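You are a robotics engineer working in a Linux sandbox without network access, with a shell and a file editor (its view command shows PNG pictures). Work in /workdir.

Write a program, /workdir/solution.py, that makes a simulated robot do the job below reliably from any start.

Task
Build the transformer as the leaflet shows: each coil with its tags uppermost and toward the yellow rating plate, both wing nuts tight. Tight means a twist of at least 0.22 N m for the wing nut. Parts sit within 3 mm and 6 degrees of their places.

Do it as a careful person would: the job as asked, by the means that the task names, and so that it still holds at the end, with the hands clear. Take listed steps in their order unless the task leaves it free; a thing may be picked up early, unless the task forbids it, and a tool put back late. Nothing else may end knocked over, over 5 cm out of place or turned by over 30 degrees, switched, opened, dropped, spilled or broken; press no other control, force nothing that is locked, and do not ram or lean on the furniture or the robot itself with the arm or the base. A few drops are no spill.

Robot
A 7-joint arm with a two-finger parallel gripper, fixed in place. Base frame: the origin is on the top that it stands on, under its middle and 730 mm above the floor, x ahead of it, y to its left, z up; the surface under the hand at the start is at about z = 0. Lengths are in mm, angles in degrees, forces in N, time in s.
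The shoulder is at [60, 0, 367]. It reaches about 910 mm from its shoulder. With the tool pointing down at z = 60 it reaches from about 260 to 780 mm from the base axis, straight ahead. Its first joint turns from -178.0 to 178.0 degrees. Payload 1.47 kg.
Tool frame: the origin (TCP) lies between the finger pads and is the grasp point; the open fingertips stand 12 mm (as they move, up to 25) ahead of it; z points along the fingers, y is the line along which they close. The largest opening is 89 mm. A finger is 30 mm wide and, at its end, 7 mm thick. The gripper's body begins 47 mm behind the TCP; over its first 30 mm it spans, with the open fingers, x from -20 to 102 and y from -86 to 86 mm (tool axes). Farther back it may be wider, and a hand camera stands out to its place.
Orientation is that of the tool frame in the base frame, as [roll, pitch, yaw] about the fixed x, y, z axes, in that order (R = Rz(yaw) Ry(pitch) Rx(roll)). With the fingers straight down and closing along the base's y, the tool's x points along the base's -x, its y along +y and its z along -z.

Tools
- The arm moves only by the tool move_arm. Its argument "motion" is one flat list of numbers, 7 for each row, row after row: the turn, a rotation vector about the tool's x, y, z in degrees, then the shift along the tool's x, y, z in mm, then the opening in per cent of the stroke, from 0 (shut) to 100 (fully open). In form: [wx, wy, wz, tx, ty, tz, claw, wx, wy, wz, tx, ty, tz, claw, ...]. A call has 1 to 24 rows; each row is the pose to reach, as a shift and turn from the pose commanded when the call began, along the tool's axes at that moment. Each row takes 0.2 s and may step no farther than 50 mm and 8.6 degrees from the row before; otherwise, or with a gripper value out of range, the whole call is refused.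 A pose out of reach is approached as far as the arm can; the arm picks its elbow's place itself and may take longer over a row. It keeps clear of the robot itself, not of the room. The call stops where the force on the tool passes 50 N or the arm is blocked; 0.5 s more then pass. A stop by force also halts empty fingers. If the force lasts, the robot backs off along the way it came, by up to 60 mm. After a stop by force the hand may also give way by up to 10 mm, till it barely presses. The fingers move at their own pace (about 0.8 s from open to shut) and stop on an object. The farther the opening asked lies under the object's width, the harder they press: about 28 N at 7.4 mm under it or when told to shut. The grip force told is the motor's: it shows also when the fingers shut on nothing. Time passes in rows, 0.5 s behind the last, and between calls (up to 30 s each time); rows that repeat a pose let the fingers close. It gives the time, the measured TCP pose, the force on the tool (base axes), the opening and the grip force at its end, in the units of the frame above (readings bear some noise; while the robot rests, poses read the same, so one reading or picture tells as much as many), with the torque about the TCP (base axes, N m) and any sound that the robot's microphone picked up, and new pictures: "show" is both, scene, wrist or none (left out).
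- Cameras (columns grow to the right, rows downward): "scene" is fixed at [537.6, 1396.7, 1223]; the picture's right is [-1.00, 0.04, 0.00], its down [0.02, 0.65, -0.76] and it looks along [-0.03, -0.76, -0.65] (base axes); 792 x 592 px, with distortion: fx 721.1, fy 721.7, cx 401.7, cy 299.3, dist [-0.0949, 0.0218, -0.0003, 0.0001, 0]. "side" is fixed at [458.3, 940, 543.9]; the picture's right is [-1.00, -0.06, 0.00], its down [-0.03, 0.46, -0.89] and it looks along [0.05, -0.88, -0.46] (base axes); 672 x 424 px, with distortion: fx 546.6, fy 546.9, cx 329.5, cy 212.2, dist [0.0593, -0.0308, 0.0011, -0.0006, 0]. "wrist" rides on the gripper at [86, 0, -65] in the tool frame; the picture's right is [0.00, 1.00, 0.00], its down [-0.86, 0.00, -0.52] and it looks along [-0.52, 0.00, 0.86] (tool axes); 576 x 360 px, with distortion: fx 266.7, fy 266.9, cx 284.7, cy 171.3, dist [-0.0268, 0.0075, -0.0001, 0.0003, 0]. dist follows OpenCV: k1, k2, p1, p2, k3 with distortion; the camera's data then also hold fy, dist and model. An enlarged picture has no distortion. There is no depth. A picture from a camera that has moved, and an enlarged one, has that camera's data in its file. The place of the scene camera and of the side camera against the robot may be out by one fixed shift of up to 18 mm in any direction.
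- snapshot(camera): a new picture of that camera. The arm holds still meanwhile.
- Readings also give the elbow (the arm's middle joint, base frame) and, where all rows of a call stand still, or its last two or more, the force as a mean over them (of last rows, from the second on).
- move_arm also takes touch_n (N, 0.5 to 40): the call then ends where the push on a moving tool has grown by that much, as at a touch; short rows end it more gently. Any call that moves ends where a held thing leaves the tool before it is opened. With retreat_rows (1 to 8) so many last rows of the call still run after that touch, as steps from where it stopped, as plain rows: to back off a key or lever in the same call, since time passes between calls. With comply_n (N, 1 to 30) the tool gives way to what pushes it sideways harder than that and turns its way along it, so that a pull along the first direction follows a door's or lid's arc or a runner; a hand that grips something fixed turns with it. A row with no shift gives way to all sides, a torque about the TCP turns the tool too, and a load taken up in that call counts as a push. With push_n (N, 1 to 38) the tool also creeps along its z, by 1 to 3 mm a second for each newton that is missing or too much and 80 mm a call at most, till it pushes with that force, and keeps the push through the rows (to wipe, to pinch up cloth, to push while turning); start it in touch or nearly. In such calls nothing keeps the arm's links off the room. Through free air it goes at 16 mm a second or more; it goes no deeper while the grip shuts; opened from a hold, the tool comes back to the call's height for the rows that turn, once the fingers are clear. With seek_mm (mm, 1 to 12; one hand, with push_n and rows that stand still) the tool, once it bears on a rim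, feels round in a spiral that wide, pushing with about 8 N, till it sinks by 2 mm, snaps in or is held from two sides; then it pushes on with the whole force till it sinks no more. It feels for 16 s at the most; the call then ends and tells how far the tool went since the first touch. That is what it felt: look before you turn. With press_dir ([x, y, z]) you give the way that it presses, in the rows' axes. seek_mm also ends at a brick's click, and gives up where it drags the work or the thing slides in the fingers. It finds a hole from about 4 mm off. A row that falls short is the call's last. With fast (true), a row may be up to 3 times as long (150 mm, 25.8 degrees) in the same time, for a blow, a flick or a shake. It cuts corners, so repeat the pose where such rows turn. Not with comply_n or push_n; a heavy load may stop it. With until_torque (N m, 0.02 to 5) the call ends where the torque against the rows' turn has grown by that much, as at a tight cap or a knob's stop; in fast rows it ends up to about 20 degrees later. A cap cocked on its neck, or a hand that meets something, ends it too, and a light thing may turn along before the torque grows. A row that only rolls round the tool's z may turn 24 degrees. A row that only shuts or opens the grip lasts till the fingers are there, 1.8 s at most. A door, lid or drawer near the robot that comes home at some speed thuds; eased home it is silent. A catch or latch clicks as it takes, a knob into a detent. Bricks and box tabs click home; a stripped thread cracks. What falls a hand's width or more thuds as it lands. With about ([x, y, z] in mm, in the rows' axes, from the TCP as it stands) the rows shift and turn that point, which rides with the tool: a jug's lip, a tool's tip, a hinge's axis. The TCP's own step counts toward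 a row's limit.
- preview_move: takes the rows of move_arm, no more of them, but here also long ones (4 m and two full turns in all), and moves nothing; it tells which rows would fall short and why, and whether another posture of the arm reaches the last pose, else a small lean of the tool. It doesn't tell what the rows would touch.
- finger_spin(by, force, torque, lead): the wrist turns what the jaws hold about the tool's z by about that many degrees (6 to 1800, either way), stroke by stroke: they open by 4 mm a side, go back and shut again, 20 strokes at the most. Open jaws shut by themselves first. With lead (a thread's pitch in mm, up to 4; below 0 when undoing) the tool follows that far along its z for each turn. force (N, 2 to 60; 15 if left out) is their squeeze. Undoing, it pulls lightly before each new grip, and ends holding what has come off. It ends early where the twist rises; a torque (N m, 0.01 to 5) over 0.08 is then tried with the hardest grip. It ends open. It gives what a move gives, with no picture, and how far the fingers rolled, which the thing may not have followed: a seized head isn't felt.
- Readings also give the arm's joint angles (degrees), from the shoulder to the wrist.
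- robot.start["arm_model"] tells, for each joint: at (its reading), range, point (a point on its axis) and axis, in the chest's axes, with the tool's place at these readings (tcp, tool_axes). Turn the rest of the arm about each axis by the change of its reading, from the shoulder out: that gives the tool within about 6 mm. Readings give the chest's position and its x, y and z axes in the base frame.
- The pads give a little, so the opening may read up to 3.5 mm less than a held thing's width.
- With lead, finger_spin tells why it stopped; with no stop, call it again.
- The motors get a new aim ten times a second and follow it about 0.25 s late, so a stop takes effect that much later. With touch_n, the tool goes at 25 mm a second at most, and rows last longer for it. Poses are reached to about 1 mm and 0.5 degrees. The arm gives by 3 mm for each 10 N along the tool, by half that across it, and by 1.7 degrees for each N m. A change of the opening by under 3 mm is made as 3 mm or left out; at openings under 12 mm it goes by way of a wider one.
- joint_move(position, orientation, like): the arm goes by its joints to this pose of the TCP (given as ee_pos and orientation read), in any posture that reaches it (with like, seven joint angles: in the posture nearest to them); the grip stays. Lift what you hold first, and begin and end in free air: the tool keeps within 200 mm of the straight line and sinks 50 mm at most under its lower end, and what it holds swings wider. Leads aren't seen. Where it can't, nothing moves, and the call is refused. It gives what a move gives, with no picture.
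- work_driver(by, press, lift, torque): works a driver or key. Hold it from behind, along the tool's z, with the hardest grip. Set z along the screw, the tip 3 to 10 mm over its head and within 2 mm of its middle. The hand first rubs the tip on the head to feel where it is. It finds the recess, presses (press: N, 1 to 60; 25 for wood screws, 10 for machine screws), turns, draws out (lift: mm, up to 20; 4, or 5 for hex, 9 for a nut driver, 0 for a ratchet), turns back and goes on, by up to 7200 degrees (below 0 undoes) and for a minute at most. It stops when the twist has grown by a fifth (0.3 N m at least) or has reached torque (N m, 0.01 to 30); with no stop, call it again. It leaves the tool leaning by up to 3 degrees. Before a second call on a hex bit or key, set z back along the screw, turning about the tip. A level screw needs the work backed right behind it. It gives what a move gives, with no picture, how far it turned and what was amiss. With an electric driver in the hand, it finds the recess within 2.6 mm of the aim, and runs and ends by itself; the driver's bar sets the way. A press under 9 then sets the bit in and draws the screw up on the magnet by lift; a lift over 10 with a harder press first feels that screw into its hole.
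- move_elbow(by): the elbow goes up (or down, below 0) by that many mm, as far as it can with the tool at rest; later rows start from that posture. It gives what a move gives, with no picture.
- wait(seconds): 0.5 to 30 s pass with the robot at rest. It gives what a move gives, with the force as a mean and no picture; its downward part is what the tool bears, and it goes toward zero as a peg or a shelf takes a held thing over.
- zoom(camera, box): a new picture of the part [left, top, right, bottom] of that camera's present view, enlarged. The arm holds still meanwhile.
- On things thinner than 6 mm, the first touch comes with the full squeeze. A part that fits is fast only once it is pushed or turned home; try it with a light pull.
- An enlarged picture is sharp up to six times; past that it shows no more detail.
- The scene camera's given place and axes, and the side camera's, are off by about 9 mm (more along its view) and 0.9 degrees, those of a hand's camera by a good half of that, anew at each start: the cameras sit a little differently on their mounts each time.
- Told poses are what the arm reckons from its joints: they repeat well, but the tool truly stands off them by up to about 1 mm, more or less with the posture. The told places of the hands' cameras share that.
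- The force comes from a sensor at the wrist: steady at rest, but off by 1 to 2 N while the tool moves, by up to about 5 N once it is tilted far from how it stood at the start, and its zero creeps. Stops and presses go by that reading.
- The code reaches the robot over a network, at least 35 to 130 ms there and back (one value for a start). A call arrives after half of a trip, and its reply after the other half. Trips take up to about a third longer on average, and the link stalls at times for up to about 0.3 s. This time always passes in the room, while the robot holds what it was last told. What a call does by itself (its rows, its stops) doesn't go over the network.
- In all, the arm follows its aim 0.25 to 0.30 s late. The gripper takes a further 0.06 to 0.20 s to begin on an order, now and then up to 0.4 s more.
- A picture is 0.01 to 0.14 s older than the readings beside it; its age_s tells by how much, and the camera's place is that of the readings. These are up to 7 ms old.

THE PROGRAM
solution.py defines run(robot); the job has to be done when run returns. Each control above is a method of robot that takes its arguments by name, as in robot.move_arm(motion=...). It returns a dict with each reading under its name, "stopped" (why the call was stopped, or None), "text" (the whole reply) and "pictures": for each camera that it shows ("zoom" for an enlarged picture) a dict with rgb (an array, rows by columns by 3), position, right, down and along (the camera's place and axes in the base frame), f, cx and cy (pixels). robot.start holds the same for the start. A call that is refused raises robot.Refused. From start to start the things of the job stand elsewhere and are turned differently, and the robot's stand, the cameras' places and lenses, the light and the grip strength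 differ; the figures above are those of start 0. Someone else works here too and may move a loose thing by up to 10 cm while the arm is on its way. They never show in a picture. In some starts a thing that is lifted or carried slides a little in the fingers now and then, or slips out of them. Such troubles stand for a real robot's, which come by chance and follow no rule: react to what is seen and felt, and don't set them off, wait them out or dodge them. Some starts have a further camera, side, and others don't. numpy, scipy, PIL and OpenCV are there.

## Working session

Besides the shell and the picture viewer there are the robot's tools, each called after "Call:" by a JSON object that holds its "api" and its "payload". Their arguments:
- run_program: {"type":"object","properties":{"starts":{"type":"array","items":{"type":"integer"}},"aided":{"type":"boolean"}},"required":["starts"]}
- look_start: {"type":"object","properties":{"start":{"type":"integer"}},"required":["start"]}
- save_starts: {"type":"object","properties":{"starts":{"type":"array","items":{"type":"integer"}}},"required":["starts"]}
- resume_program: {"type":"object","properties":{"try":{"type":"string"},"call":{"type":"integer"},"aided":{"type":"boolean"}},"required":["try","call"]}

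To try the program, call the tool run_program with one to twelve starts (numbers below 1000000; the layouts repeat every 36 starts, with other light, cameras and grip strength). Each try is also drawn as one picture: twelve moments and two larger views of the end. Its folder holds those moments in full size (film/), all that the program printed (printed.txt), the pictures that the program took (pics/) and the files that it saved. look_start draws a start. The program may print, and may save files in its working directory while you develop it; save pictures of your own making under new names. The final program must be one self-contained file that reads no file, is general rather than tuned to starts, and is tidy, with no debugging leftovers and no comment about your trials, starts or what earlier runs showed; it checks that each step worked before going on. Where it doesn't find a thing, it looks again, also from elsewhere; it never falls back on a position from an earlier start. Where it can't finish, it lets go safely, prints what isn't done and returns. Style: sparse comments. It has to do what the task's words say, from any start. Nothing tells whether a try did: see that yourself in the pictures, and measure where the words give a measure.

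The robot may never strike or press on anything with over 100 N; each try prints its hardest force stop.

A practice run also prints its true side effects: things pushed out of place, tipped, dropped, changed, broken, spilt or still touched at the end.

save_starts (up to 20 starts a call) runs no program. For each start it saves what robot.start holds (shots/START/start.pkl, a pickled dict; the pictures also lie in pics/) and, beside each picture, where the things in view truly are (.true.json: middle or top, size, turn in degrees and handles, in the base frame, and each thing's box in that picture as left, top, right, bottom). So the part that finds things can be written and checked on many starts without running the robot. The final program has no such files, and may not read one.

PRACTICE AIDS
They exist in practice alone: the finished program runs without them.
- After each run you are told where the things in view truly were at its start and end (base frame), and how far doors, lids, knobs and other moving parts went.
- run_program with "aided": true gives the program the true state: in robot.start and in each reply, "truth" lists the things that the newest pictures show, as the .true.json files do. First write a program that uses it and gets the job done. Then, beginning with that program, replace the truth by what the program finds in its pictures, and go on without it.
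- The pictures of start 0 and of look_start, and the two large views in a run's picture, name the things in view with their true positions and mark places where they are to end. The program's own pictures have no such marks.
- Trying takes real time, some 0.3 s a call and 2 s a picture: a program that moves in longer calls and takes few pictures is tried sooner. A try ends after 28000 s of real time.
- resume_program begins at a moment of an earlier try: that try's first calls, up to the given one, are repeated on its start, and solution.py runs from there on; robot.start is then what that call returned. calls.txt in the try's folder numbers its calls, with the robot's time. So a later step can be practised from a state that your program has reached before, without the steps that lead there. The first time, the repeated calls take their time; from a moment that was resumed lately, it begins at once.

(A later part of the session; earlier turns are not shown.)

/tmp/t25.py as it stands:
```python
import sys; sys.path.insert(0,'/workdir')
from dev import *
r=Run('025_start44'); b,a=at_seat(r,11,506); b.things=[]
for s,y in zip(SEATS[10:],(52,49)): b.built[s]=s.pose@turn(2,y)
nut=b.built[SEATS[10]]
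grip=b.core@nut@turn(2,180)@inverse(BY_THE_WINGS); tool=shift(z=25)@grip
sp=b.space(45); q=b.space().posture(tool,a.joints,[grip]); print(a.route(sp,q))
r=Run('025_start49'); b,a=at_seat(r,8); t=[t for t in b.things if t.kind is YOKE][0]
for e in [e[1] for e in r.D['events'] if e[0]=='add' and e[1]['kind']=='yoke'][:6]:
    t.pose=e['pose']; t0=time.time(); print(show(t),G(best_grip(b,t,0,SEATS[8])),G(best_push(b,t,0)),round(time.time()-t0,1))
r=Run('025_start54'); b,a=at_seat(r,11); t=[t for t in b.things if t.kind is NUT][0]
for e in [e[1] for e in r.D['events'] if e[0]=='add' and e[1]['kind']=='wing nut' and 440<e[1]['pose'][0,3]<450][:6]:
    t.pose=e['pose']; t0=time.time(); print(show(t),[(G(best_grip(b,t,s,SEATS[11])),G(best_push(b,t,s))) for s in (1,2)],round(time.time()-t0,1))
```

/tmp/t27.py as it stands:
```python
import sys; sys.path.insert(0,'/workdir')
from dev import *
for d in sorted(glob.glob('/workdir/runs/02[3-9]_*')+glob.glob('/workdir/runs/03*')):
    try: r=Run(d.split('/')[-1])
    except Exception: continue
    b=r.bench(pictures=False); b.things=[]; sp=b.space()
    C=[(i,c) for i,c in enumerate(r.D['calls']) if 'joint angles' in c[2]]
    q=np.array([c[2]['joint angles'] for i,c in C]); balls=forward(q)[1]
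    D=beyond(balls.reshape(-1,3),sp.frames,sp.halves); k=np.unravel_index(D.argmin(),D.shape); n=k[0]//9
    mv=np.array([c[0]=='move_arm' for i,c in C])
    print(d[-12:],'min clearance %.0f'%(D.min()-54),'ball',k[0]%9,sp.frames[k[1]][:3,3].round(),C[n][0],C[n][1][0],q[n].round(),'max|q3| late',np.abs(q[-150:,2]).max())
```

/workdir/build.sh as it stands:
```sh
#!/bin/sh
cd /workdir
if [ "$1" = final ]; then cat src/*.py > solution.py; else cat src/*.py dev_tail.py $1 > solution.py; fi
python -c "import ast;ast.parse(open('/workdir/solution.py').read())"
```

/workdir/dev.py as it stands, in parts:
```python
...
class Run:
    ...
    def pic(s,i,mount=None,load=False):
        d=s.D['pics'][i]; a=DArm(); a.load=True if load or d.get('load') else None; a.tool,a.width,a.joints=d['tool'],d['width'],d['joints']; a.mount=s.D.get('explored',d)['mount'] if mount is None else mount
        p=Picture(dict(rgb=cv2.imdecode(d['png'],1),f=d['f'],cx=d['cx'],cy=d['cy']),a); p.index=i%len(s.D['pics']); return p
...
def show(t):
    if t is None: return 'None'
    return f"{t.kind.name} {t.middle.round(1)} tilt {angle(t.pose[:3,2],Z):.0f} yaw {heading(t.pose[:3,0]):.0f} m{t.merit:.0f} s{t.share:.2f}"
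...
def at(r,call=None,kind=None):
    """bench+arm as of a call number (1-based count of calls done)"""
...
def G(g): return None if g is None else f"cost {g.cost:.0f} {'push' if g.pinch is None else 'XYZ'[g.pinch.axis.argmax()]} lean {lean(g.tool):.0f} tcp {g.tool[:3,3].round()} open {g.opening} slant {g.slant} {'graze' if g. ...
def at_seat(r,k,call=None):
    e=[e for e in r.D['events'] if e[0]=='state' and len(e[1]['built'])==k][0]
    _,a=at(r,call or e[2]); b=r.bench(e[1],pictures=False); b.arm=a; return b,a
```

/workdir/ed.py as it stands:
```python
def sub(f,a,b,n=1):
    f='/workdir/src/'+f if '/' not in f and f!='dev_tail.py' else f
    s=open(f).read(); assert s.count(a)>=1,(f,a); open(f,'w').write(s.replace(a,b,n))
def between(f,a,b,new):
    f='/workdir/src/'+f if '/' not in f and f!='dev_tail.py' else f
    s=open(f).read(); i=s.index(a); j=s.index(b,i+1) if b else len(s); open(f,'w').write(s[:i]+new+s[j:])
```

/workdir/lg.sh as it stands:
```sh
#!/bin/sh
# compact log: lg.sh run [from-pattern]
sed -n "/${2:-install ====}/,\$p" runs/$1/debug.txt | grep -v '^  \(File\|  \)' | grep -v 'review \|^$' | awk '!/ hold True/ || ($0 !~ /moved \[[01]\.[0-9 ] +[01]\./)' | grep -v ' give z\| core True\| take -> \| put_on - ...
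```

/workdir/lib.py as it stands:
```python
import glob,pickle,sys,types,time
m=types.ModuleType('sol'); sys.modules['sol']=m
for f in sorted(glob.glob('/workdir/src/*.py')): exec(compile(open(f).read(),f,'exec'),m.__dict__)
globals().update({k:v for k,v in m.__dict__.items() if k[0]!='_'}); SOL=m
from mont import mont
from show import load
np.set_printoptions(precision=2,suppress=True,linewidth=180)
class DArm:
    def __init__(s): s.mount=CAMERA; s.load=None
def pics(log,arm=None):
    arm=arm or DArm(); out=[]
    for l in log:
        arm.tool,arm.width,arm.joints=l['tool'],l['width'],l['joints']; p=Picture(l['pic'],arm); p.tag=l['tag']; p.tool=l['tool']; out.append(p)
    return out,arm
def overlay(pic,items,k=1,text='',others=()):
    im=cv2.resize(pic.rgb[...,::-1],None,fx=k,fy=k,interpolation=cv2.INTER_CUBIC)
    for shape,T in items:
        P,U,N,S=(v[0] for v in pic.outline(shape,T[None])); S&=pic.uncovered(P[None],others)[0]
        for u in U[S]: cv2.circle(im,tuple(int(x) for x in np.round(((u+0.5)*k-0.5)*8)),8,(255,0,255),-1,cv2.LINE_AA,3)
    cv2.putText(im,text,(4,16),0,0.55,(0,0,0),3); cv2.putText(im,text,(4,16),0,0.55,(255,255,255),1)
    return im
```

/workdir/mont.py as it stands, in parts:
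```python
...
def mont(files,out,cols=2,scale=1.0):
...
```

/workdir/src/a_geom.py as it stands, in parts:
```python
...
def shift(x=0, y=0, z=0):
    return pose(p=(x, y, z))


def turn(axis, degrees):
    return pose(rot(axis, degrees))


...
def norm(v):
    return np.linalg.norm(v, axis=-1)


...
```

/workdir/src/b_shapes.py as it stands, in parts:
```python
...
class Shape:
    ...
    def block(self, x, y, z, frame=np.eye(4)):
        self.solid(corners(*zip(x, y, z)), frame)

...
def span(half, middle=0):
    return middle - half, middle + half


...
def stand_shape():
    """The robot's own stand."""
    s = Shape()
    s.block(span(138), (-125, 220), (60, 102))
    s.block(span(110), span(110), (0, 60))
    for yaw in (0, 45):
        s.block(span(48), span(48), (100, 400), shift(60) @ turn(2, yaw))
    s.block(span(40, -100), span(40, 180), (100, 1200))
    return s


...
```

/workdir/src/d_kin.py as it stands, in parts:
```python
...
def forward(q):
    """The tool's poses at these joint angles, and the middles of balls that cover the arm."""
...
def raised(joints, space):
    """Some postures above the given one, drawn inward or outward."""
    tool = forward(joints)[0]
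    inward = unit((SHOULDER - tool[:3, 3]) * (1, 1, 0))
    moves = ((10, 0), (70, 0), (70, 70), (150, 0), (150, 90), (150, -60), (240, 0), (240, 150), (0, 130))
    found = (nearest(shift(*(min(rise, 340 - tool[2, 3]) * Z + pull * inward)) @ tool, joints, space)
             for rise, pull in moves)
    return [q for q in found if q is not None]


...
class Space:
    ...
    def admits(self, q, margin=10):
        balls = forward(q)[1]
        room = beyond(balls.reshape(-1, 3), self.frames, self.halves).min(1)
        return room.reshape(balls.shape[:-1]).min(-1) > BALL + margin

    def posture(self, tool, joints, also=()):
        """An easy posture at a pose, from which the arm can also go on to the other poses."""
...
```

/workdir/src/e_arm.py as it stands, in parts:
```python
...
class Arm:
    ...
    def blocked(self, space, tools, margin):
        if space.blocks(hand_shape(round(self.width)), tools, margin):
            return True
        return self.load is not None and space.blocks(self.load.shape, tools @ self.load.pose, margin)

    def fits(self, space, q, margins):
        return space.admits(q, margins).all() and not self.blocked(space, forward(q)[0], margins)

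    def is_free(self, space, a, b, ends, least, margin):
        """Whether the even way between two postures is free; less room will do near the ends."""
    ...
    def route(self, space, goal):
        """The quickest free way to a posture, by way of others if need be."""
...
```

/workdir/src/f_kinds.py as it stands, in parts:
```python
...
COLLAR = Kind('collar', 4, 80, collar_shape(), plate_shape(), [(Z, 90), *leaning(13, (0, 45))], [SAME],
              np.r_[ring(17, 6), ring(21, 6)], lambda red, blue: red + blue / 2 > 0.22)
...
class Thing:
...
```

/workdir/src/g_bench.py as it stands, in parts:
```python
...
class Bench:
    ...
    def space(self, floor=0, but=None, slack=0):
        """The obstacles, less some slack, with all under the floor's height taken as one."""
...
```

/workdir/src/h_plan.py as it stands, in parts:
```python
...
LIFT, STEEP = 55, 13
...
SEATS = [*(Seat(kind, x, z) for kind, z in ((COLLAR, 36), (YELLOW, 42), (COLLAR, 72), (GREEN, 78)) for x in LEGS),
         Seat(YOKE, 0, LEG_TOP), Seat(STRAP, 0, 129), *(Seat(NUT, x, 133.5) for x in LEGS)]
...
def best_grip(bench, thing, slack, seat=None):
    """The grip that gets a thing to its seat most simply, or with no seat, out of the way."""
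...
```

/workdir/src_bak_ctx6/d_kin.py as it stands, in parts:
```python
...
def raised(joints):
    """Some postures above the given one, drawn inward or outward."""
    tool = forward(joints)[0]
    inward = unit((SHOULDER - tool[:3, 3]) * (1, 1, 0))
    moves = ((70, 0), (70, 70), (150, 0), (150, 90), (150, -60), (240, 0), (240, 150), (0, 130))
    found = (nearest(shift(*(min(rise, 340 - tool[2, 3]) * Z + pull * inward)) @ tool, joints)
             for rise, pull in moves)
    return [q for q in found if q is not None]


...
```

```bash
cd /workdir && ls runs/025_start44/film; python - <<'E'
import cv2,glob
f=sorted(glob.glob('/workdir/runs/025_start44/film/*'))
for x in f[-4:]: print(x,cv2.imread(x).shape)
im=cv2.imread([x for x in f if 'scene' in x or True][11]); cv2.imwrite('/workdir/v/a.png',cv2.resize(im,None,fx=1.4,fy=1.4))
E
```

```text
00_0s.png
01_26s.png
02_63s.png
03_107s.png
04_180s.png
05_226s.png
06_312s.png
07_385s.png
08_529s.png
09_659s.png
10_867s.png
11_949s.png
/workdir/runs/025_start44/film/08_529s.png (400, 640, 3)
/workdir/runs/025_start44/film/09_659s.png (400, 640, 3)
/workdir/runs/025_start44/film/10_867s.png (400, 640, 3)
/workdir/runs/025_start44/film/11_949s.png (400, 640, 3)
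```

View /workdir/v/a.png

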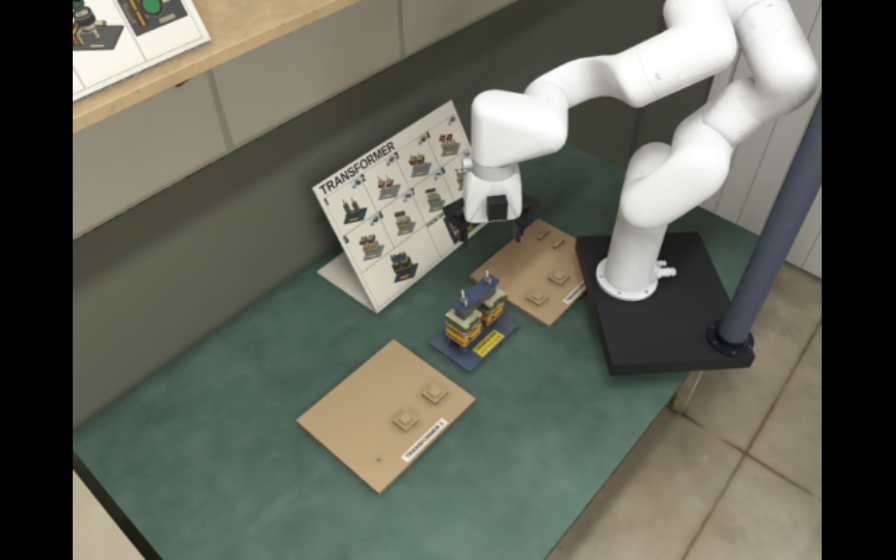

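```bash
cd /workdir && python - <<'E'
from ed import *
sub('b_shapes.py','s.block(span(40, -100), span(40, 180), (100, 1200))','s.block(span(33), span(33), (100, 1200), shift(-100, 180) @ turn(2, 45))')
sub('d_kin.py','moves = ((10, 0), (70, 0), (70, 70),','moves = ((70, 0), (70, 70),')
E
python /tmp/t25.py | head -3; python /tmp/t27.py | cut -c1-60; ./build.sh
```

```text
[[  4.81 -15.     0.   140.     0.    55.    -4.15]
 [ 16.18  -9.9   -3.94 152.09  -0.99  37.84 -84.  ]]
yoke [817.2 257.8  12.5] tilt 0 yaw 126 m255 s0.88 None cost 191 push lean 22 tcp [826. 195.  39.] open 0 slant 0  [-8. 44.  0.] 2.7
/023_start39 min clearance -7 ball 1 [-100.  180.  650.] 565
/023_start40 min clearance 9 ball 1 [-100.  180.  650.] 516 
/024_start36 min clearance 23 ball 6 [ 60.   0. 250.] 214 jo
/024_start37 min clearance 7 ball 1 [-100.  180.  650.] 15 j
/024_start67 min clearance 15 ball 1 [-100.  180.  650.] 312
/024_start71 min clearance 40 ball 0 [-100.  180.  650.] 13 
025_start107 min clearance 30 ball 1 [-100.  180.  650.] 5 j
/025_start44 min clearance -8 ball 1 [-100.  180.  650.] 508
/025_start48 min clearance 33 ball 7 [ 358. -543.  136.] 369
/025_start49 min clearance 30 ball 0 [-100.  180.  650.] 46 
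/025_start54 min clearance 40 ball 0 [-100.  180.  650.] 13 
/025_start58 min clearance 1 ball 7 [ 689. -194.  905.] 0 jo
/025_start63 min clearance 15 ball 5 [ 60.   0. 250.] 654 jo
/025_start66 min clearance -9 ball 7 [ 545. -261.  905.] 0 j
```

Call:
{"api": "run_program", "payload": {"starts": [85,102,43,53,55,57,61,64]}}

```text
start 85: the program ran to its end; ended at 1172 s after 696 calls; force stops 0; side effects: none; picture: runs/026_start85/film.png
truly, at the start (base frame, mm): fibre collar middle [534.0, 195.0, 19.0], turned -135.0 degrees; fibre collar middle [590.0, 251.0, 19.0], turned -135.0 degrees; yellow coil middle [591.0, 150.0, 24.0], turned -133.0 degrees; green coil middle [733.0, 157.0, 19.0], turned 179.0 degrees; fibre collar middle [268.0, -75.0, 19.0], turned -132.0 degrees; fibre collar middle [215.0, -135.0, 19.0], turned -132.0 degrees; yellow coil middle [318.0, -118.0, 24.0], turned 142.0 degrees; green coil middle [289.0, -201.0, 21.0], turned -132.0 degrees; laminated yoke middle [818.0, 258.0, 12.0], turned 126.0 degrees; clamp strap middle [218.0, -259.0, 20.0], turned -42.0 degrees; wing nut middle [671.0, 274.0, 17.0], turned -10.0 degrees; wing nut middle [386.0, -183.0, 8.0], turned -102.0 degrees; transformer leaflet middle [645.0, -142.0, 133.0], turned -134.0 degrees; transformer core middle [445.0, 50.0, 70.0], turned -135.0 degrees; yoke board middle [245.0, -169.0, 10.0], turned -132.0 degrees
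truly, at the end (base frame, mm): fibre collar middle [420.0, 24.0, 39.0], turned 134.0 degrees; fibre collar middle [471.0, 75.0, 39.0], turned -45.0 degrees; yellow coil middle [467.0, 79.0, 57.0], turned -135.0 degrees; green coil middle [416.0, 28.0, 90.0], turned -135.0 degrees; fibre collar middle [420.0, 25.0, 75.0], turned 135.0 degrees; fibre collar middle [471.0, 75.0, 75.0], turned -45.0 degrees; yellow coil middle [416.0, 28.0, 57.0], turned -136.0 degrees; green coil middle [467.0, 79.0, 90.0], turned -135.0 degrees; laminated yoke middle [446.0, 50.0, 117.0], turned 45.0 degrees; clamp strap middle [446.0, 50.0, 131.0], turned 45.0 degrees; wing nut middle [471.0, 75.0, 144.0], turned 99.0 degrees; wing nut middle [420.0, 24.0, 144.0], turned 92.0 degrees; transformer core middle [445.0, 50.0, 70.0], turned -135.0 degrees; transformer leaflet middle [645.0, -142.0, 133.0], turned -134.0 degrees; yoke board middle [245.0, -169.0, 10.0], turned -132.0 degrees; coil board middle [626.0, 223.0, 10.0], turned -135.0 degrees
explored t=96 pics=44 things=12 boards=2 leaflet=True
TROUBLE advance the part is not seen on its seat
TROUBLE put_on the part slipped out
TROUBLE approach no room for the fingers
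TROUBLE choose no way to take the yoke
TROUBLE approach the part looks different each time
TROUBLE approach no room for the fingers
TROUBLE choose no way to take the yoke
TROUBLE approach no room for the fingers
TROUBLE choose no way to take the yoke
TROUBLE set_down the part slipped out
t=1172 real=1477 cpu=259 calls=696

start 102: the program ran to its end; ended at 961 s after 609 calls; force stops 0; side effects: none; picture: runs/026_start102/film.png
truly, at the start (base frame, mm): fibre collar middle [392.0, 124.0, 19.0], turned -135.0 degrees; fibre collar middle [449.0, 180.0, 19.0], turned -135.0 degrees; yellow coil middle [617.0, 259.0, 15.0], turned -9.0 degrees; green coil middle [577.0, 98.0, 21.0], turned 13.0 degrees; fibre collar middle [159.0, -110.0, 19.0], turned -135.0 degrees; fibre collar middle [103.0, -166.0, 19.0], turned -135.0 degrees; yellow coil middle [229.0, -180.0, 24.0], turned -135.0 degrees; green coil middle [35.0, -352.0, 12.0], turned 94.0 degrees; laminated yoke middle [550.0, 331.0, 17.0], turned 40.0 degrees; clamp strap middle [99.0, -290.0, 20.0], turned -45.0 degrees; wing nut middle [452.0, 114.0, 16.0], turned 45.0 degrees; wing nut middle [25.0, -216.0, 20.0], turned -135.0 degrees; transformer leaflet middle [546.0, -168.0, 133.0], turned -139.0 degrees; transformer core middle [304.0, -21.0, 70.0], turned -135.0 degrees; coil board middle [484.0, 152.0, 10.0], turned -135.0 degrees
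truly, at the end (base frame, mm): fibre collar middle [278.0, -46.0, 39.0], turned 45.0 degrees; fibre collar middle [329.0, 5.0, 39.0], turned -45.0 degrees; yellow coil middle [325.0, 8.0, 57.0], turned -135.0 degrees; green coil middle [325.0, 8.0, 90.0], turned -135.0 degrees; fibre collar middle [278.0, -46.0, 75.0], turned -135.0 degrees; fibre collar middle [329.0, 4.0, 75.0], turned -45.0 degrees; yellow coil middle [275.0, -42.0, 57.0], turned -135.0 degrees; green coil middle [275.0, -42.0, 90.0], turned -135.0 degrees; laminated yoke middle [304.0, -20.0, 117.0], turned -135.0 degrees; clamp strap middle [304.0, -20.0, 131.0], turned -135.0 degrees; wing nut middle [278.0, -46.0, 144.0], turned -96.0 degrees; wing nut middle [329.0, 5.0, 144.0], turned 102.0 degrees; transformer core middle [304.0, -21.0, 70.0], turned -135.0 degrees; yoke board middle [131.0, -201.0, 10.0], turned -135.0 degrees; transformer leaflet middle [546.0, -168.0, 133.0], turned -139.0 degrees; coil board middle [484.0, 152.0, 10.0], turned -135.0 degrees
explored t=89 pics=41 things=12 boards=2 leaflet=True
TROUBLE put_on the part is not seen between the fingers
t=961 real=1324 cpu=172 calls=607

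start 43: the program ran to its end; ended at 913 s after 601 calls; force stops 0; side effects: none; picture: runs/026_start43/film.png
truly, at the start (base frame, mm): fibre collar middle [467.0, 130.0, 19.0], turned -136.0 degrees; fibre collar middle [524.0, 185.0, 19.0], turned -136.0 degrees; yellow coil middle [563.0, 68.0, 24.0], turned -44.0 degrees; green coil middle [682.0, 93.0, 17.0], turned -19.0 degrees; fibre collar middle [197.0, -101.0, 19.0], turned -131.0 degrees; fibre collar middle [145.0, -161.0, 19.0], turned -131.0 degrees; yellow coil middle [272.0, -166.0, 24.0], turned -131.0 degrees; green coil middle [220.0, -226.0, 21.0], turned -131.0 degrees; laminated yoke middle [619.0, 187.0, 21.0], turned -60.0 degrees; clamp strap middle [149.0, -284.0, 20.0], turned -41.0 degrees; wing nut middle [648.0, 278.0, 7.0], turned 109.0 degrees; wing nut middle [170.0, -371.0, 8.0], turned 75.0 degrees; transformer leaflet middle [480.0, -292.0, 133.0], turned -141.0 degrees; transformer core middle [375.0, -21.0, 70.0], turned -135.0 degrees; yoke board middle [175.0, -194.0, 10.0], turned -131.0 degrees
truly, at the end (base frame, mm): fibre collar middle [349.0, -46.0, 39.0], turned -135.0 degrees; fibre collar middle [400.0, 4.0, 39.0], turned 45.0 degrees; yellow coil middle [396.0, 8.0, 57.0], turned -135.0 degrees; green coil middle [345.0, -43.0, 90.0], turned -136.0 degrees; fibre collar middle [349.0, -47.0, 75.0], turned -46.0 degrees; fibre collar middle [400.0, 4.0, 75.0], turned -135.0 degrees; yellow coil middle [345.0, -43.0, 57.0], turned -135.0 degrees; green coil middle [397.0, 8.0, 90.0], turned -135.0 degrees; laminated yoke middle [375.0, -20.0, 117.0], turned 45.0 degrees; clamp strap middle [375.0, -20.0, 131.0], turned 45.0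 degrees; wing nut middle [400.0, 4.0, 144.0], turned 94.0 degrees; wing nut middle [349.0, -46.0, 144.0], turned 71.0 degrees; transformer core middle [375.0, -21.0, 70.0], turned -135.0 degrees; transformer leaflet middle [480.0, -292.0, 133.0], turned -141.0 degrees; yoke board middle [175.0, -194.0, 10.0], turned -131.0 degrees; coil board middle [559.0, 157.0, 10.0], turned -136.0 degrees
explored t=132 pics=75 things=12 boards=2 leaflet=True
t=913 real=1270 cpu=177 calls=600

start 53: the program ran to its end; ended at 483 s after 293 calls; force stops 0; side effects: none; picture: runs/026_start53/film.png
truly, at the start (base frame, mm): fibre collar middle [240.0, 415.0, 19.0], turned -90.0 degrees; fibre collar middle [240.0, 495.0, 19.0], turned -90.0 degrees; yellow coil middle [278.0, 587.0, 24.0], turned 88.0 degrees; green coil middle [182.0, 628.0, 20.0], turned 73.0 degrees; fibre collar middle [214.0, 86.0, 19.0], turned -89.0 degrees; fibre collar middle [216.0, 6.0, 19.0], turned -89.0 degrees; yellow coil middle [343.0, 83.0, 24.0], turned -54.0 degrees; green coil middle [374.0, -9.0, 21.0], turned 84.0 degrees; laminated yoke middle [296.0, 680.0, 12.0], turned 35.0 degrees; clamp strap middle [303.0, -82.0, 20.0], turned 1.0 degrees; wing nut middle [163.0, 526.0, 7.0], turned -96.0 degrees; wing nut middle [297.0, -142.0, 7.0], turned 16.0 degrees; transformer core middle [280.0, 250.0, 70.0], turned -90.0 degrees; coil board middle [285.0, 500.0, 10.0], turned -90.0 degrees; transformer leaflet middle [539.0, 343.0, 133.0], turned -95.0 degrees
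truly, at the end (base frame, mm): fibre collar middle [280.0, 214.0, 39.0], turned -90.0 degrees; fibre collar middle [280.0, 286.0, 39.0], turned 0.0 degrees; yellow coil middle [274.0, 214.0, 57.0], turned -90.0 degrees; green coil middle [182.0, 628.0, 20.0], turned 73.0 degrees; fibre collar middle [280.0, 286.0, 75.0], turned 0.0 degrees; fibre collar middle [216.0, 6.0, 19.0], turned -89.0 degrees; yellow coil middle [275.0, 286.0, 57.0], turned -90.0 degrees; green coil middle [374.0, -9.0, 21.0], turned 84.0 degrees; laminated yoke middle [296.0, 680.0, 12.0], turned 35.0 degrees; clamp strap middle [303.0, -82.0, 20.0], turned 1.0 degrees; wing nut middle [163.0, 526.0, 7.0], turned -96.0 degrees; wing nut middle [297.0, -142.0, 7.0], turned 16.0 degrees; yoke board middle [261.0, 2.0, 10.0], turned -89.0 degrees; transformer core middle [280.0, 250.0, 70.0], turned -90.0 degrees
explored t=91 pics=44 things=12 boards=2 leaflet=True
TROUBLE approach no way to the part
TROUBLE approach no way to the part
TROUBLE approach no way to the part
TROUBLE approach no way to the part
TROUBLE approach no way to the part
TROUBLE approach no way to the part
TROUBLE approach no way to the part
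TROUBLE approach no way to the part
TROUBLE approach no way to the part
TROUBLE approach no way to the part
TROUBLE approach no way to the part
TROUBLE approach no way to the part
TROUBLE approach no way to the part
TROUBLE approach no way to the part
TROUBLE approach no way to the part
TROUBLE approach no way to the part
TROUBLE approach no way to the part
TROUBLE approach no way to the part
Not finished: the collar would not go on. Not put on: collar, green coil, green coil, yoke, strap, wing nut, wing nut.
t=482 real=734 cpu=193 calls=293

start 55: the program ran to its end; ended at 965 s after 569 calls; force stops 0; side effects: none; picture: runs/026_start55/film.png
truly, at the start (base frame, mm): fibre collar middle [475.0, 202.0, 19.0], turned -138.0 degrees; fibre collar middle [535.0, 255.0, 19.0], turned -138.0 degrees; yellow coil middle [576.0, 92.0, 24.0], turned 91.0 degrees; green coil middle [620.0, 277.0, 21.0], turned 13.0 degrees; fibre collar middle [230.0, -39.0, 19.0], turned -135.0 degrees; fibre collar middle [173.0, -95.0, 19.0], turned -135.0 degrees; yellow coil middle [300.0, -109.0, 24.0], turned -135.0 degrees; green coil middle [82.0, -273.0, 12.0], turned -41.0 degrees; laminated yoke middle [743.0, 239.0, 19.0], turned 157.0 degrees; clamp strap middle [170.0, -219.0, 20.0], turned -45.0 degrees; wing nut middle [546.0, 341.0, 16.0], turned 66.0 degrees; wing nut middle [267.0, -166.0, 17.0], turned 25.0 degrees; transformer leaflet middle [575.0, -161.0, 133.0], turned -136.0 degrees; yoke board middle [202.0, -131.0, 10.0], turned -135.0 degrees; transformer core middle [375.0, 50.0, 70.0], turned -135.0 degrees
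truly, at the end (base frame, mm): fibre collar middle [349.0, 24.0, 39.0], turned -135.0 degrees; fibre collar middle [400.0, 75.0, 39.0], turned -134.0 degrees; yellow coil middle [397.0, 79.0, 57.0], turned -135.0 degrees; green coil middle [345.0, 28.0, 90.0], turned -135.0 degrees; fibre collar middle [401.0, 75.0, 75.0], turned -135.0 degrees; fibre collar middle [349.0, 24.0, 75.0], turned -44.0 degrees; yellow coil middle [345.0, 28.0, 57.0], turned -133.0 degrees; green coil middle [396.0, 78.0, 90.0], turned -135.0 degrees; laminated yoke middle [375.0, 50.0, 117.0], turned 45.0 degrees; clamp strap middle [375.0, 50.0, 131.0], turned 45.0 degrees; wing nut middle [349.0, 24.0, 144.0], turned -86.0 degrees; wing nut middle [400.0, 75.0, 144.0], turned -80.0 degrees; transformer core middle [375.0, 50.0, 70.0], turned -135.0 degrees; yoke board middle [202.0, -131.0, 10.0], turned -135.0 degrees; transformer leaflet middle [575.0, -161.0, 133.0], turned -136.0 degrees; coil board middle [569.0, 225.0, 10.0], turned -138.0 degrees
explored t=130 pics=63 things=12 boards=2 leaflet=True
t=964 real=1303 cpu=183 calls=567

start 57: the program ran to its end; ended at 980 s after 585 calls; force stops 0; side effects: none; picture: runs/026_start57/film.png
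truly, at the start (base frame, mm): fibre collar middle [498.0, 159.0, 19.0], turned -135.0 degrees; fibre collar middle [555.0, 216.0, 19.0], turned -135.0 degrees; yellow coil middle [646.0, 382.0, 15.0], turned 23.0 degrees; green coil middle [654.0, 85.0, 20.0], turned -127.0 degrees; fibre collar middle [245.0, -58.0, 19.0], turned -135.0 degrees; fibre collar middle [189.0, -115.0, 19.0], turned -135.0 degrees; yellow coil middle [316.0, -128.0, 24.0], turned -135.0 degrees; green coil middle [259.0, -185.0, 21.0], turned -135.0 degrees; laminated yoke middle [746.0, 254.0, 12.0], turned 153.0 degrees; clamp strap middle [186.0, -239.0, 20.0], turned -45.0 degrees; wing nut middle [538.0, 323.0, 7.0], turned -123.0 degrees; wing nut middle [199.0, -321.0, 8.0], turned 117.0 degrees; transformer leaflet middle [568.0, -220.0, 133.0], turned -133.0 degrees; transformer core middle [410.0, 14.0, 70.0], turned -135.0 degrees; yoke board middle [217.0, -150.0, 10.0], turned -135.0 degrees
truly, at the end (base frame, mm): fibre collar middle [435.0, 40.0, 39.0], turned -45.0 degrees; fibre collar middle [384.0, -11.0, 39.0], turned -135.0 degrees; yellow coil middle [431.0, 44.0, 57.0], turned -134.0 degrees; green coil middle [381.0, -7.0, 90.0], turned -136.0 degrees; fibre collar middle [384.0, -11.0, 75.0], turned -46.0 degrees; fibre collar middle [435.0, 40.0, 75.0], turned -46.0 degrees; yellow coil middle [381.0, -7.0, 57.0], turned -136.0 degrees; green coil middle [432.0, 44.0, 90.0], turned -134.0 degrees; laminated yoke middle [410.0, 15.0, 117.0], turned -135.0 degrees; clamp strap middle [410.0, 15.0, 131.0], turned 45.0 degrees; wing nut middle [435.0, 40.0, 144.0], turned -81.0 degrees; wing nut middle [384.0, -11.0, 144.0], turned -110.0 degrees; transformer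 core middle [410.0, 15.0, 70.0], turned -135.0 degrees; transformer leaflet middle [568.0, -220.0, 133.0], turned -133.0 degrees; yoke board middle [217.0, -150.0, 10.0], turned -135.0 degrees; coil board middle [589.0, 186.0, 10.0], turned -135.0 degrees
explored t=88 pics=41 things=12 boards=2 leaflet=True
t=980 real=1278 cpu=171 calls=585

start 61: the program ran to its end; ended at 967 s after 605 calls; force stops 0; side effects: none; picture: runs/026_start61/film.png
truly, at the start (base frame, mm): fibre collar middle [428.0, 88.0, 19.0], turned -135.0 degrees; fibre collar middle [484.0, 145.0, 19.0], turned -135.0 degrees; yellow coil middle [596.0, 30.0, 23.0], turned -135.0 degrees; green coil middle [633.0, 248.0, 12.0], turned -68.0 degrees; fibre collar middle [190.0, -134.0, 19.0], turned -135.0 degrees; fibre collar middle [134.0, -191.0, 19.0], turned -135.0 degrees; yellow coil middle [57.0, -371.0, 15.0], turned -131.0 degrees; green coil middle [262.0, -205.0, 21.0], turned 111.0 degrees; laminated yoke middle [730.0, 152.0, 12.0], turned -54.0 degrees; clamp strap middle [131.0, -315.0, 20.0], turned -45.0 degrees; wing nut middle [377.0, 143.0, 8.0], turned 135.0 degrees; wing nut middle [238.0, -327.0, 7.0], turned 17.0 degrees; transformer leaflet middle [550.0, -251.0, 133.0], turned -137.0 degrees; yoke board middle [163.0, -227.0, 10.0], turned -135.0 degrees; transformer core middle [339.0, -57.0, 70.0], turned -135.0 degrees
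truly, at the end (base frame, mm): fibre collar middle [364.0, -31.0, 39.0], turned -45.0 degrees; fibre collar middle [313.0, -82.0, 39.0], turned -136.0 degrees; yellow coil middle [310.0, -78.0, 57.0], turned -135.0 degrees; green coil middle [361.0, -27.0, 90.0], turned -135.0 degrees; fibre collar middle [364.0, -31.0, 75.0], turned -135.0 degrees; fibre collar middle [314.0, -81.0, 75.0], turned -45.0 degrees; yellow coil middle [361.0, -27.0, 57.0], turned -137.0 degrees; green coil middle [310.0, -78.0, 90.0], turned -135.0 degrees; laminated yoke middle [339.0, -55.0, 117.0], turned 45.0 degrees; clamp strap middle [339.0, -55.0, 131.0], turned 45.0 degrees; wing nut middle [314.0, -82.0, 144.0], turned 62.0 degrees; wing nut middle [365.0, -31.0, 144.0], turned 64.0 degrees; transformer core middle [339.0, -56.0, 70.0], turned -135.0 degrees; yoke board middle [163.0, -227.0, 10.0], turned -135.0 degrees; transformer leaflet middle [550.0, -251.0, 133.0], turned -137.0 degrees; coil board middle [520.0, 117.0, 10.0], turned -135.0 degrees
explored t=102 pics=45 things=12 boards=2 leaflet=True
t=967 real=1260 cpu=171 calls=603

start 64: the program ran to its end; ended at 802 s after 519 calls; force stops 0; side effects: none; picture: runs/026_start64/film.png
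truly, at the start (base frame, mm): fibre collar middle [240.0, 15.0, 19.0], turned -90.0 degrees; fibre collar middle [240.0, 95.0, 19.0], turned -90.0 degrees; yellow coil middle [340.0, 15.0, 24.0], turned -90.0 degrees; green coil middle [265.0, 240.0, 19.0], turned 34.0 degrees; fibre collar middle [240.0, -315.0, 19.0], turned -90.0 degrees; fibre collar middle [240.0, -395.0, 19.0], turned -90.0 degrees; yellow coil middle [339.0, -315.0, 24.0], turned -90.0 degrees; green coil middle [339.0, -395.0, 21.0], turned -90.0 degrees; laminated yoke middle [378.0, 273.0, 17.0], turned 100.0 degrees; clamp strap middle [325.0, -485.0, 20.0], turned 0.0 degrees; wing nut middle [171.0, 154.0, 10.0], turned 98.0 degrees; wing nut middle [296.0, -572.0, 8.0], turned -81.0 degrees; transformer leaflet middle [546.0, -233.0, 133.0], turned -89.0 degrees; transformer core middle [280.0, -150.0, 70.0], turned -90.0 degrees; coil board middle [285.0, 100.0, 10.0], turned -90.0 degrees
truly, at the end (base frame, mm): fibre collar middle [280.0, -114.0, 75.0], turned -180.0 degrees; fibre collar middle [280.0, -185.0, 75.0], turned -90.0 degrees; yellow coil middle [275.0, -114.0, 57.0], turned -90.0 degrees; green coil middle [275.0, -186.0, 90.0], turned -90.0 degrees; fibre collar middle [280.0, -186.0, 39.0], turned -90.0 degrees; fibre collar middle [279.0, -114.0, 39.0], turned 180.0 degrees; yellow coil middle [275.0, -185.0, 57.0], turned -90.0 degrees; green coil middle [275.0, -114.0, 90.0], turned -90.0 degrees; laminated yoke middle [280.0, -150.0, 117.0], turned 90.0 degrees; clamp strap middle [280.0, -150.0, 131.0], turned 90.0 degrees; wing nut middle [135.0, 95.0, 7.0], turned 121.0 degrees; wing nut middle [280.0, -114.0, 144.0], turned -127.0 degrees; coil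 board middle [285.0, 100.0, 10.0], turned -90.0 degrees; transformer core middle [280.0, -150.0, 70.0], turned -90.0 degrees
explored t=103 pics=45 things=12 boards=2 leaflet=True
TROUBLE approach no way to the part
TROUBLE take the part has moved
TROUBLE approach the part is not where it was
TROUBLE take the fingers did not close on the part
TROUBLE choose no way to take the wing nut
TROUBLE choose no way to take the wing nut
TROUBLE choose no way to take the wing nut
TROUBLE choose no way to take the wing nut
TROUBLE choose no way to take the wing nut
TROUBLE choose no way to take the wing nut
TROUBLE choose no way to take the wing nut
TROUBLE choose no way to take the wing nut
TROUBLE choose no way to take the wing nut
TROUBLE choose no way to take the wing nut
TROUBLE choose no way to take the wing nut
TROUBLE choose no way to take the wing nut
TROUBLE choose no way to take the wing nut
TROUBLE choose no way to take the wing nut
Not finished: the wing nut would not go on. Not put on: wing nut.
t=802 real=1148 cpu=222 calls=518
```

```bash
cd /workdir; ./lg.sh 026_start53 "======== collar -*36 72" 200 | grep -A14 'collar 36 72' | head -24; echo; ./lg.sh 026_start64 "======== wing nut 36" 190 | grep -v 'rej None' | head -48
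```

```text
[203 307s] install ======== collar 36 72
[203 307s] choose -> collar [215.6   4.8  19.4] tilt 1 yaw 91 m135 s0.68 p[33, 40] cost 33 Y lean 0 tcp [215.6   4.8  36.3] open 55 slant 0  
[203 307s] approach TROUBLE no way to the part
[204 311s] look_about (['collar'], array([215.6,   4.8,  19.4]))
[208 324s] look_at -> (True, (array([215.6,   4.8,   0. ]), -35, 380))
[210 324s] add wing nut [ 297.4 -142.7    6.5] tilt 118 yaw 16 m83 s0.79 p[43, 93]
[211 324s] add collar [216.5   5.7  19.5] tilt 1 yaw 91 m184 s0.79 p[94]
[211 324s] choose -> collar [216.5   5.7  19.5] tilt 1 yaw 91 m184 s0.79 p[94] cost 30 X lean 0 tcp [216.5   5.7  38.4] open 62 slant 0  
[212 328s] approach TROUBLE no way to the part
[213 330s] look_about (['collar'], array([216.5,   5.7,  19.5]))
[214 332s] look_at -> (True, (array([216.5,   5.7,   0. ]), -35, 380))
[216 332s] add collar [216.9   6.5  19.3] tilt 1 yaw -179 m185 s0.76 p[96]
[216 332s] choose -> collar [216.9   6.5  19.3] tilt 1 yaw -179 m185 s0.76 p[96] cost 26 X lean 0 tcp [216.9   6.5  36.2] open 62 slant 0  
[217 336s] approach TROUBLE no way to the part
[218 340s] look_about (['collar'], array([216.9,   6.5,  19.3]))

[418 634s] install ======== wing nut 36 133.5
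[418 634s] choose -> wing nut [170.  153.6   9.9] tilt 76 yaw 98 m66 s0.69 p[10, 20] cost 169 X lean 0 tcp [182.1 155.3  34.1] open 52 slant 0 graze 
[418 634s] approach TROUBLE no way to the part
[419 638s] look_about (['wing nut'], array([170. , 153.6,   9.9]))
[419 638s] look_at -> (False, (array([170. , 153.6,   0. ]), -35, 380))
[421 661s] look_at -> (True, (array([170. , 153.6,   0. ]), 35, 380))
[423 661s] add wing nut [172.  154.9   9.9] tilt 75 yaw 98 m59 s0.66 p[155]
[423 661s] choose -> wing nut [172.  154.9   9.9] tilt 75 yaw 98 m59 s0.66 p[155] cost 170 X lean 0 tcp [179.2 156.   34. ] open 52 slant 0 graze 
[429 675s] add wing nut [169.5 153.3   9.7] tilt 75 yaw 98 m67 s0.69 p[156]
[434 682s] take TROUBLE the part has moved
[435 684s] look_about ([], array([172. , 154.9,   9.9]))
[435 684s] choose -> wing nut [169.5 153.3   9.7] tilt 75 yaw 98 m67 s0.69 p[] cost 165 X lean 0 tcp [176.7 154.4  33.9] open 52 slant 0 graze 
[438 687s] rej wing nut [170.  152.2   9.6] tilt 79 yaw 99 m-34 s0.19 p[159]
[438 687s] approach TROUBLE the part is not where it was
[439 689s] look_about (['wing nut'], array([169.5, 153.3,   9.7]))
[440 692s] look_at -> (True, (array([169.5, 153.3,   0. ]), -35, 380))
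[442 692s] add wing nut [141.7  84.    7.4] tilt 99 yaw 103 m81 s0.77 p[161]
[442 692s] choose -> wing nut [141.7  84.    7.4] tilt 99 yaw 103 m81 s0.77 p[161] cost 304 X lean 44 tcp [156.7  87.1  28.4] open 52 slant 1 graze 
[448 705s] add wing nut [143.   84.1   7.3] tilt 92 yaw 103 m77 s0.75 p[161, 162]
[455 714s]   stop: move_arm stopped in row 4: the force on the tool changed by as much as was aske  [-0.4  1.   1.1]
[455 714s] lower -> short 3.9 z 27.5 F [-0.4  1.   1.1]
[461 721s] add wing nut [134.1  95.4   7.3] tilt 90 yaw 120 m71 s0.73 p[165]
[461 721s] take TROUBLE the fingers did not close on the part
[462 723s] look_about ([], array([141.7,  84. ,   7.4]))
[462 723s] choose TROUBLE no way to take the wing nut
[463 726s] look_about (['wing nut'], array([134.1,  95.4,   7.3]))
[467 738s] look_at -> (True, (array([134.1,  95.4,   0. ]), -35, 380))
[469 738s] add wing nut [133.5  95.4   7.2] tilt 94 yaw 121 m69 s0.71 p[167]
[469 738s] choose TROUBLE no way to take the wing nut
[470 741s] look_about (['wing nut'], array([133.5,  95.4,   7.2]))
[471 743s] look_at -> (True, (array([133.5,  95.4,   0. ]), -35, 380))
[473 743s] add wing nut [133.1  95.6   7.2] tilt 91 yaw 121 m75 s0.74 p[169]
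[473 743s] choose TROUBLE no way to take the wing nut
[474 747s] look_about (['wing nut'], array([133.1,  95.6,   7.2]))
[475 748s] look_at -> (True, (array([133.1,  95.6,   0. ]), -35, 380))
[477 748s] add wing nut [133.2  95.5   7.5] tilt 89 yaw 121 m75 s0.74 p[171]
[477 748s] choose TROUBLE no way to take the wing nut
[478 752s] look_about (['wing nut'], array([133.2,  95.5,   7.5]))
[479 753s] look_at -> (True, (array([133.2,  95.5,   0. ]), -35, 380))
[481 753s] add wing nut [133.4  95.5   7.2] tilt 93 yaw 121 m78 s0.75 p[173]
[481 753s] choose TROUBLE no way to take the wing nut
[482 757s] look_about (['wing nut'], array([133.4,  95.5,   7.2]))
[483 758s] look_at -> (True, (array([133.4,  95.5,   0. ]), -35, 380))
[485 758s] add wing nut [133.4  95.5   7.2] tilt 93 yaw 121 m77 s0.75 p[175]
[485 758s] choose TROUBLE no way to take the wing nut
[486 762s] look_about (['wing nut'], array([133.4,  95.5,   7.2]))
[487 763s] look_at -> (True, (array([133.4,  95.5,   0. ]), -35, 380))
[489 763s] add wing nut [133.4  95.4   7.2] tilt 93 yaw 120 m75 s0.74 p[177]
```

```bash
cd /workdir && ./lg.sh 026_start85 "======== yoke" 170 | grep -v 'rej None\|look_a' | head -42; grep -B6 -A6 'not seen between' runs/026_start102/debug.txt | cut -c1-170;  grep -B3 -A7 'not seen on its' runs/026_start85/debug.txt | cut -c1-170
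```

```text
[312 435s] install ======== yoke 0 105
[312 435s] choose -> yoke [817.7 256.   12.1] tilt 0 yaw 126 m276 s0.93 p[21] cost 192 push lean 22 tcp [826.6 193.4  38.6] open 0 slant 0  [-7.8 44.3  0. ]
[315 443s] rej yoke [818.1 258.2  12.6] tilt 1 yaw -54 m62 s0.51 p[21, 128]
[315 443s] add yoke [818.1 258.1  12.6] tilt 0 yaw -54 m269 s0.91 p[128]
[316 443s] approach TROUBLE no room for the fingers
[317 450s] choose TROUBLE no way to take the yoke
[324 466s] add yoke [816.7 257.8  12.7] tilt 0 yaw 126 m253 s0.88 p[132]
[324 466s] choose -> yoke [816.7 257.8  12.7] tilt 0 yaw 126 m253 s0.88 p[132] cost 191 push lean 22 tcp [825.6 195.3  38.6] open 0 slant 0  [-7.8 44.3  0. ]
[329 479s] add yoke [818.1 257.5  12.4] tilt 0 yaw 126 m261 s0.90 p[132, 133]
[333 488s] add yoke [817.1 256.7  12.4] tilt 0 yaw 126 m234 s0.86 p[132, 133, 135]
[337 495s] add yoke [818.1 257.8  12.5] tilt 0 yaw -54 m172 s0.72 p[133, 135, 137]
[341 503s] add yoke [817.  256.8  12.4] tilt 0 yaw -54 m160 s0.73 p[135, 137, 139]
[342 503s] approach TROUBLE the part looks different each time
[343 506s] choose -> yoke [817.  256.8  12.4] tilt 0 yaw -54 m160 s0.73 p[135, 137, 139] cost 192 push lean 22 tcp [825.9 194.3  38.6] open 0 slant 0  [-7.8 44.3  0. ]
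[347 516s] add yoke [818.  258.4  12.4] tilt 0 yaw -54 m162 s0.70 p[137, 139, 141]
[348 516s] approach TROUBLE no room for the fingers
[349 524s] choose TROUBLE no way to take the yoke
[356 540s] add yoke [816.9 257.7  13.6] tilt 2 yaw 126 m217 s0.81 p[145]
[356 540s] choose -> yoke [816.9 257.7  13.6] tilt 2 yaw 126 m217 s0.81 p[145] cost 191 push lean 22 tcp [825.9 195.   38.6] open 0 slant 0  [-7.8 44.3  0. ]
[361 554s] add yoke [818.3 257.7  12.5] tilt 0 yaw 126 m260 s0.89 p[145, 146]
[362 554s] approach TROUBLE no room for the fingers
[363 562s] choose TROUBLE no way to take the yoke
[370 580s] add yoke [813.8 257.5  18.2] tilt 7 yaw 127 m174 s0.73 p[150]
[370 580s] choose -> yoke [813.8 257.5  18.2] tilt 7 yaw 127 m174 s0.73 p[150] cost 190 push lean 22 tcp [822.7 195.   31.1] open 0 slant 0  [-7.8 44.3  0. ]
[375 594s] add yoke [817.8 257.9  12.5] tilt 0 yaw 126 m258 s0.89 p[150, 151]
[379 602s] add yoke [817.  256.7  12.4] tilt 0 yaw 126 m229 s0.85 p[150, 151, 153]
[383 610s] add yoke [817.5 257.8  12.5] tilt 1 yaw 126 m245 s0.88 p[151, 153, 155]
[392 624s] add yoke [807.4 291.8  12.6] tilt 0 yaw 137 m258 s0.90 p[157]
[392 624s] push -> [-7.8 44.3  0. ]
[392 624s] choose -> yoke [807.4 291.8  12.6] tilt 0 yaw 137 m258 s0.90 p[157] cost 61 Y lean 24 tcp [794.2 290.9  34.4] open 40 slant 0  
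[395 629s] add yoke [807.4 290.4  12.2] tilt 1 yaw 137 m244 s0.88 p[157, 158]
[402 639s] hold True held [-10.7  -0.5  40.5] rot [ 2.1 -0.4  0.1] w 26.0 moved [5.1 2.1] s0.81 p161
[405 646s] hold True held [-10.6  -1.9  40.6] rot [ 5.5 -0.6  0.1] w 25.5 moved [1.4 3.5] s0.88 p162
[407 646s] hold True held [-10.3  -2.6  40.3] rot [ 7.5 -0.5  0.2] w 25.5 moved [0.8 2. ] s0.87 p164
[414 650s] slide_on slide 0 lean 7 off [ -0.4   0.7 143.9]
[415 652s]   stop: move_arm stopped in row 8: the force on the tool changed by as much as was aske  [ 0.8 -0.4 -4.9]
[415 652s] lower -> short 3.0 z 179.0 F [ 0.8 -0.4 -4.9]
[417 654s] feel_down -> True z 0.3 F [-1.   0.  -0.2]
[418 656s] feel_down -> True z -0.2 F [-0.9  0.5  0.5]
[421 660s] seated -> True [-0.4  0.  -0.2] [-0.2  1.2  0.3] m74 s0.66 p168
[421 660s] install ======== strap 0 129
[421 660s] choose -> strap [ 217.8 -258.9   19.4] tilt 0 yaw 138 m137 s0.70 p[33, 42] cost 4 Y lean 0 tcp [ 217.8 -258.9   38. ] open 44 slant 0  
[308 429s] review 127
[310 433s] approach -> cost 4 X lean 0 tcp [  28.6 -352.5   25.6] open 64 slant 0  
[311 436s] lower -> short -0.9 z 24.7 F [ 0.3 -0.3  0.2]
[315 440s] hold True held [ 0.1 -0.  24.2] rot [0.2 0.2 0.3] w 49.9 moved [0.2 0.3] s0.75 p129
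[315 440s] take -> held [ 0.1 -0.  24.2] rot [0.2 0.2 0.3] w 49.9
[323 454s] hold False held [ 0.1 -0.  24.2] rot [0.2 0.2 0.3] w 49.9 moved [0. 0.] s0.16 p130
[323 454s] put_on TROUBLE the part is not seen between the fingers
[328 463s] REFUSED joint_move it found no way there; nothing moved [ 40.8  17.5   2.1 145.2  -2.5  17.6  15. ] [[35.7, -4.4, -5.4, 127.3, -28.9, -16.9, 51.5]]
[332 469s] hold False held [ 0.1 -0.  24.2] rot [0.2 0.2 0.3] w 49.9 moved [0. 0.] s0.17 p131
[333 473s]   stop: move_arm stopped in row 10: the force on the tool changed by as much as was ask  [ 0.  -0.2 -1.5]
[333 473s] lower -> short 5.1 z 36.8 F [ 0.  -0.2 -1.5]
[336 476s] rej green coil [337.7 262.3  17.6] tilt 178 yaw 121 m-26 s0.23 p[132]
[336 476s] review 133
[203 285s] slide_on -> True
[203 285s] put_on -> True
[206 289s] seated -> False [-1.3  0.   3.1] [-0.2 -3.1 -0.5] m92 s0.72 p88
[206 289s] advance TROUBLE the part is not seen on its seat
[209 292s] seated -> True [-1.3  0.3  2.8] [-0.1 -3.2 -0.5] m91 s0.72 p89
[209 292s] install ======== collar 36 72
[209 292s] choose -> collar [268.  -75.2  19.7] tilt 1 yaw 48 m121 s0.65 p[32, 41] cost 23 Y lean 0 tcp [268.  -75.2  36.6] open 62 slant 0  
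[215 303s] add collar [267.5 -75.8  19.6] tilt 0 yaw 48 m131 s0.67 p[32, 41, 90]
[215 303s] review 91
[218 308s] add collar [267.7 -75.4  19.9] tilt 0 yaw 48 m182 s0.80 p[41, 90, 92]
[218 308s] review 93
```

```bash
cd /workdir && cat > /tmp/t28.py <<'E'
import sys; sys.path.insert(0,'/workdir')
from dev import *
def why(b,a,tool,also):
    sp=b.space(45); q=b.space().posture(tool,a.joints,also)
    print(' blocked',a.blocked(sp,tool,0),a.width,'goal',q,'from',a.joints,[a.fits(sp,a.joints,m) for m in (8,0,-2,-8,-15)], None if q is None else ([a.fits(sp,q,m) for m in (22,8,4,0,-2,-5,-8)],sp.admits(q,0)))
    if q is None: return
    t0=time.time(); print(' route',a.route(sp,q),time.time()-t0)
    ends=np.array([a.joints,q])
    for p in raised(q,sp):
        Q=np.linspace(p,q,int(norm(p-q)/1.8)+3); m=np.minimum(2*norm(Q-q)-5,8)
        print('  ',p.round(),forward(p)[0][:3,3].round(),a.is_free(sp,p,q,ends,(-5,-5),8),''.join('.' if a.fits(sp,x,k) else 'X' for x,k in zip(Q,m)))
r=Run('026_start53'); seat=SEATS[5]
for call in (211,216):
    b,a=at(r,call); 
    e=[e for e in r.D['events'] if e[0]=='add' and e[1]['kind']=='collar' and r.D['pics'][e[2]]['call']<=call][-1][1]
    t=Thing(COLLAR,e['pose']); b.things.append(t); a.width=62
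    g=best_grip(b,t,0,seat); print(show(t),G(g),g.tool[:3,0]); why(b,a,g.raised(LIFT),[g.tool])
r=Run('026_start64'); b,a=at_seat(r,11); t=b.things[0]; g=best_grip(b,t,0,SEATS[11]); print(show(t),G(g),g.tool[:3,0]); why(b,a,g.raised(LIFT),[g.tool])
r=Run('026_start102'); mont([r.pic(i).rgb[...,::-1] for i in (129,130,131,132)],'/workdir/v/a.png',2,1)
E
python /tmp/t28.py
```

```text
collar [216.5   5.7  19.5] tilt 1 yaw 91 m0 s0.00 cost 30 X lean 0 tcp [216.   6.  38.] open 62 slant 0   [1.   0.01 0.  ]
 blocked False 62 goal None from [  53.2  -27.3  -38.1  146.1  154.7  -52.3 -139.2] [True, True, True, True, True] None
collar [216.9   6.5  19.3] tilt 1 yaw -179 m0 s0.00 cost 26 X lean 0 tcp [217.   6.  36.] open 62 slant 0   [ 0.01 -1.   -0.  ]
 blocked False 62 goal [  39.76    6.53  -46.2   162.7  -159.55  -13.59 -117.  ] from [  43.2  -26.9  -34.5  147.1  155.   -52.9 -121.1] [True, True, True, True, True] ([False, True, True, True, True, True, True], np.True_)
 route None 1.7432973384857178
wing nut [170.  153.6   9.9] tilt 76 yaw 98 m66 s0.69 cost 169 X lean 0 tcp [182. 155.  34.] open 52 slant 0 graze  [0.99 0.13 0.  ]
 blocked False 10.1 goal [  26.15   11.89   33.91  155.1   155.91  -16.35 -105.  ] from [-55.5 -40.4  35.1 169.8  28.5  48.2  80.8] [np.False_, True, True, True, True] ([False, True, True, True, True, True, True], np.True_)
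 route None 0.38756275177001953
```

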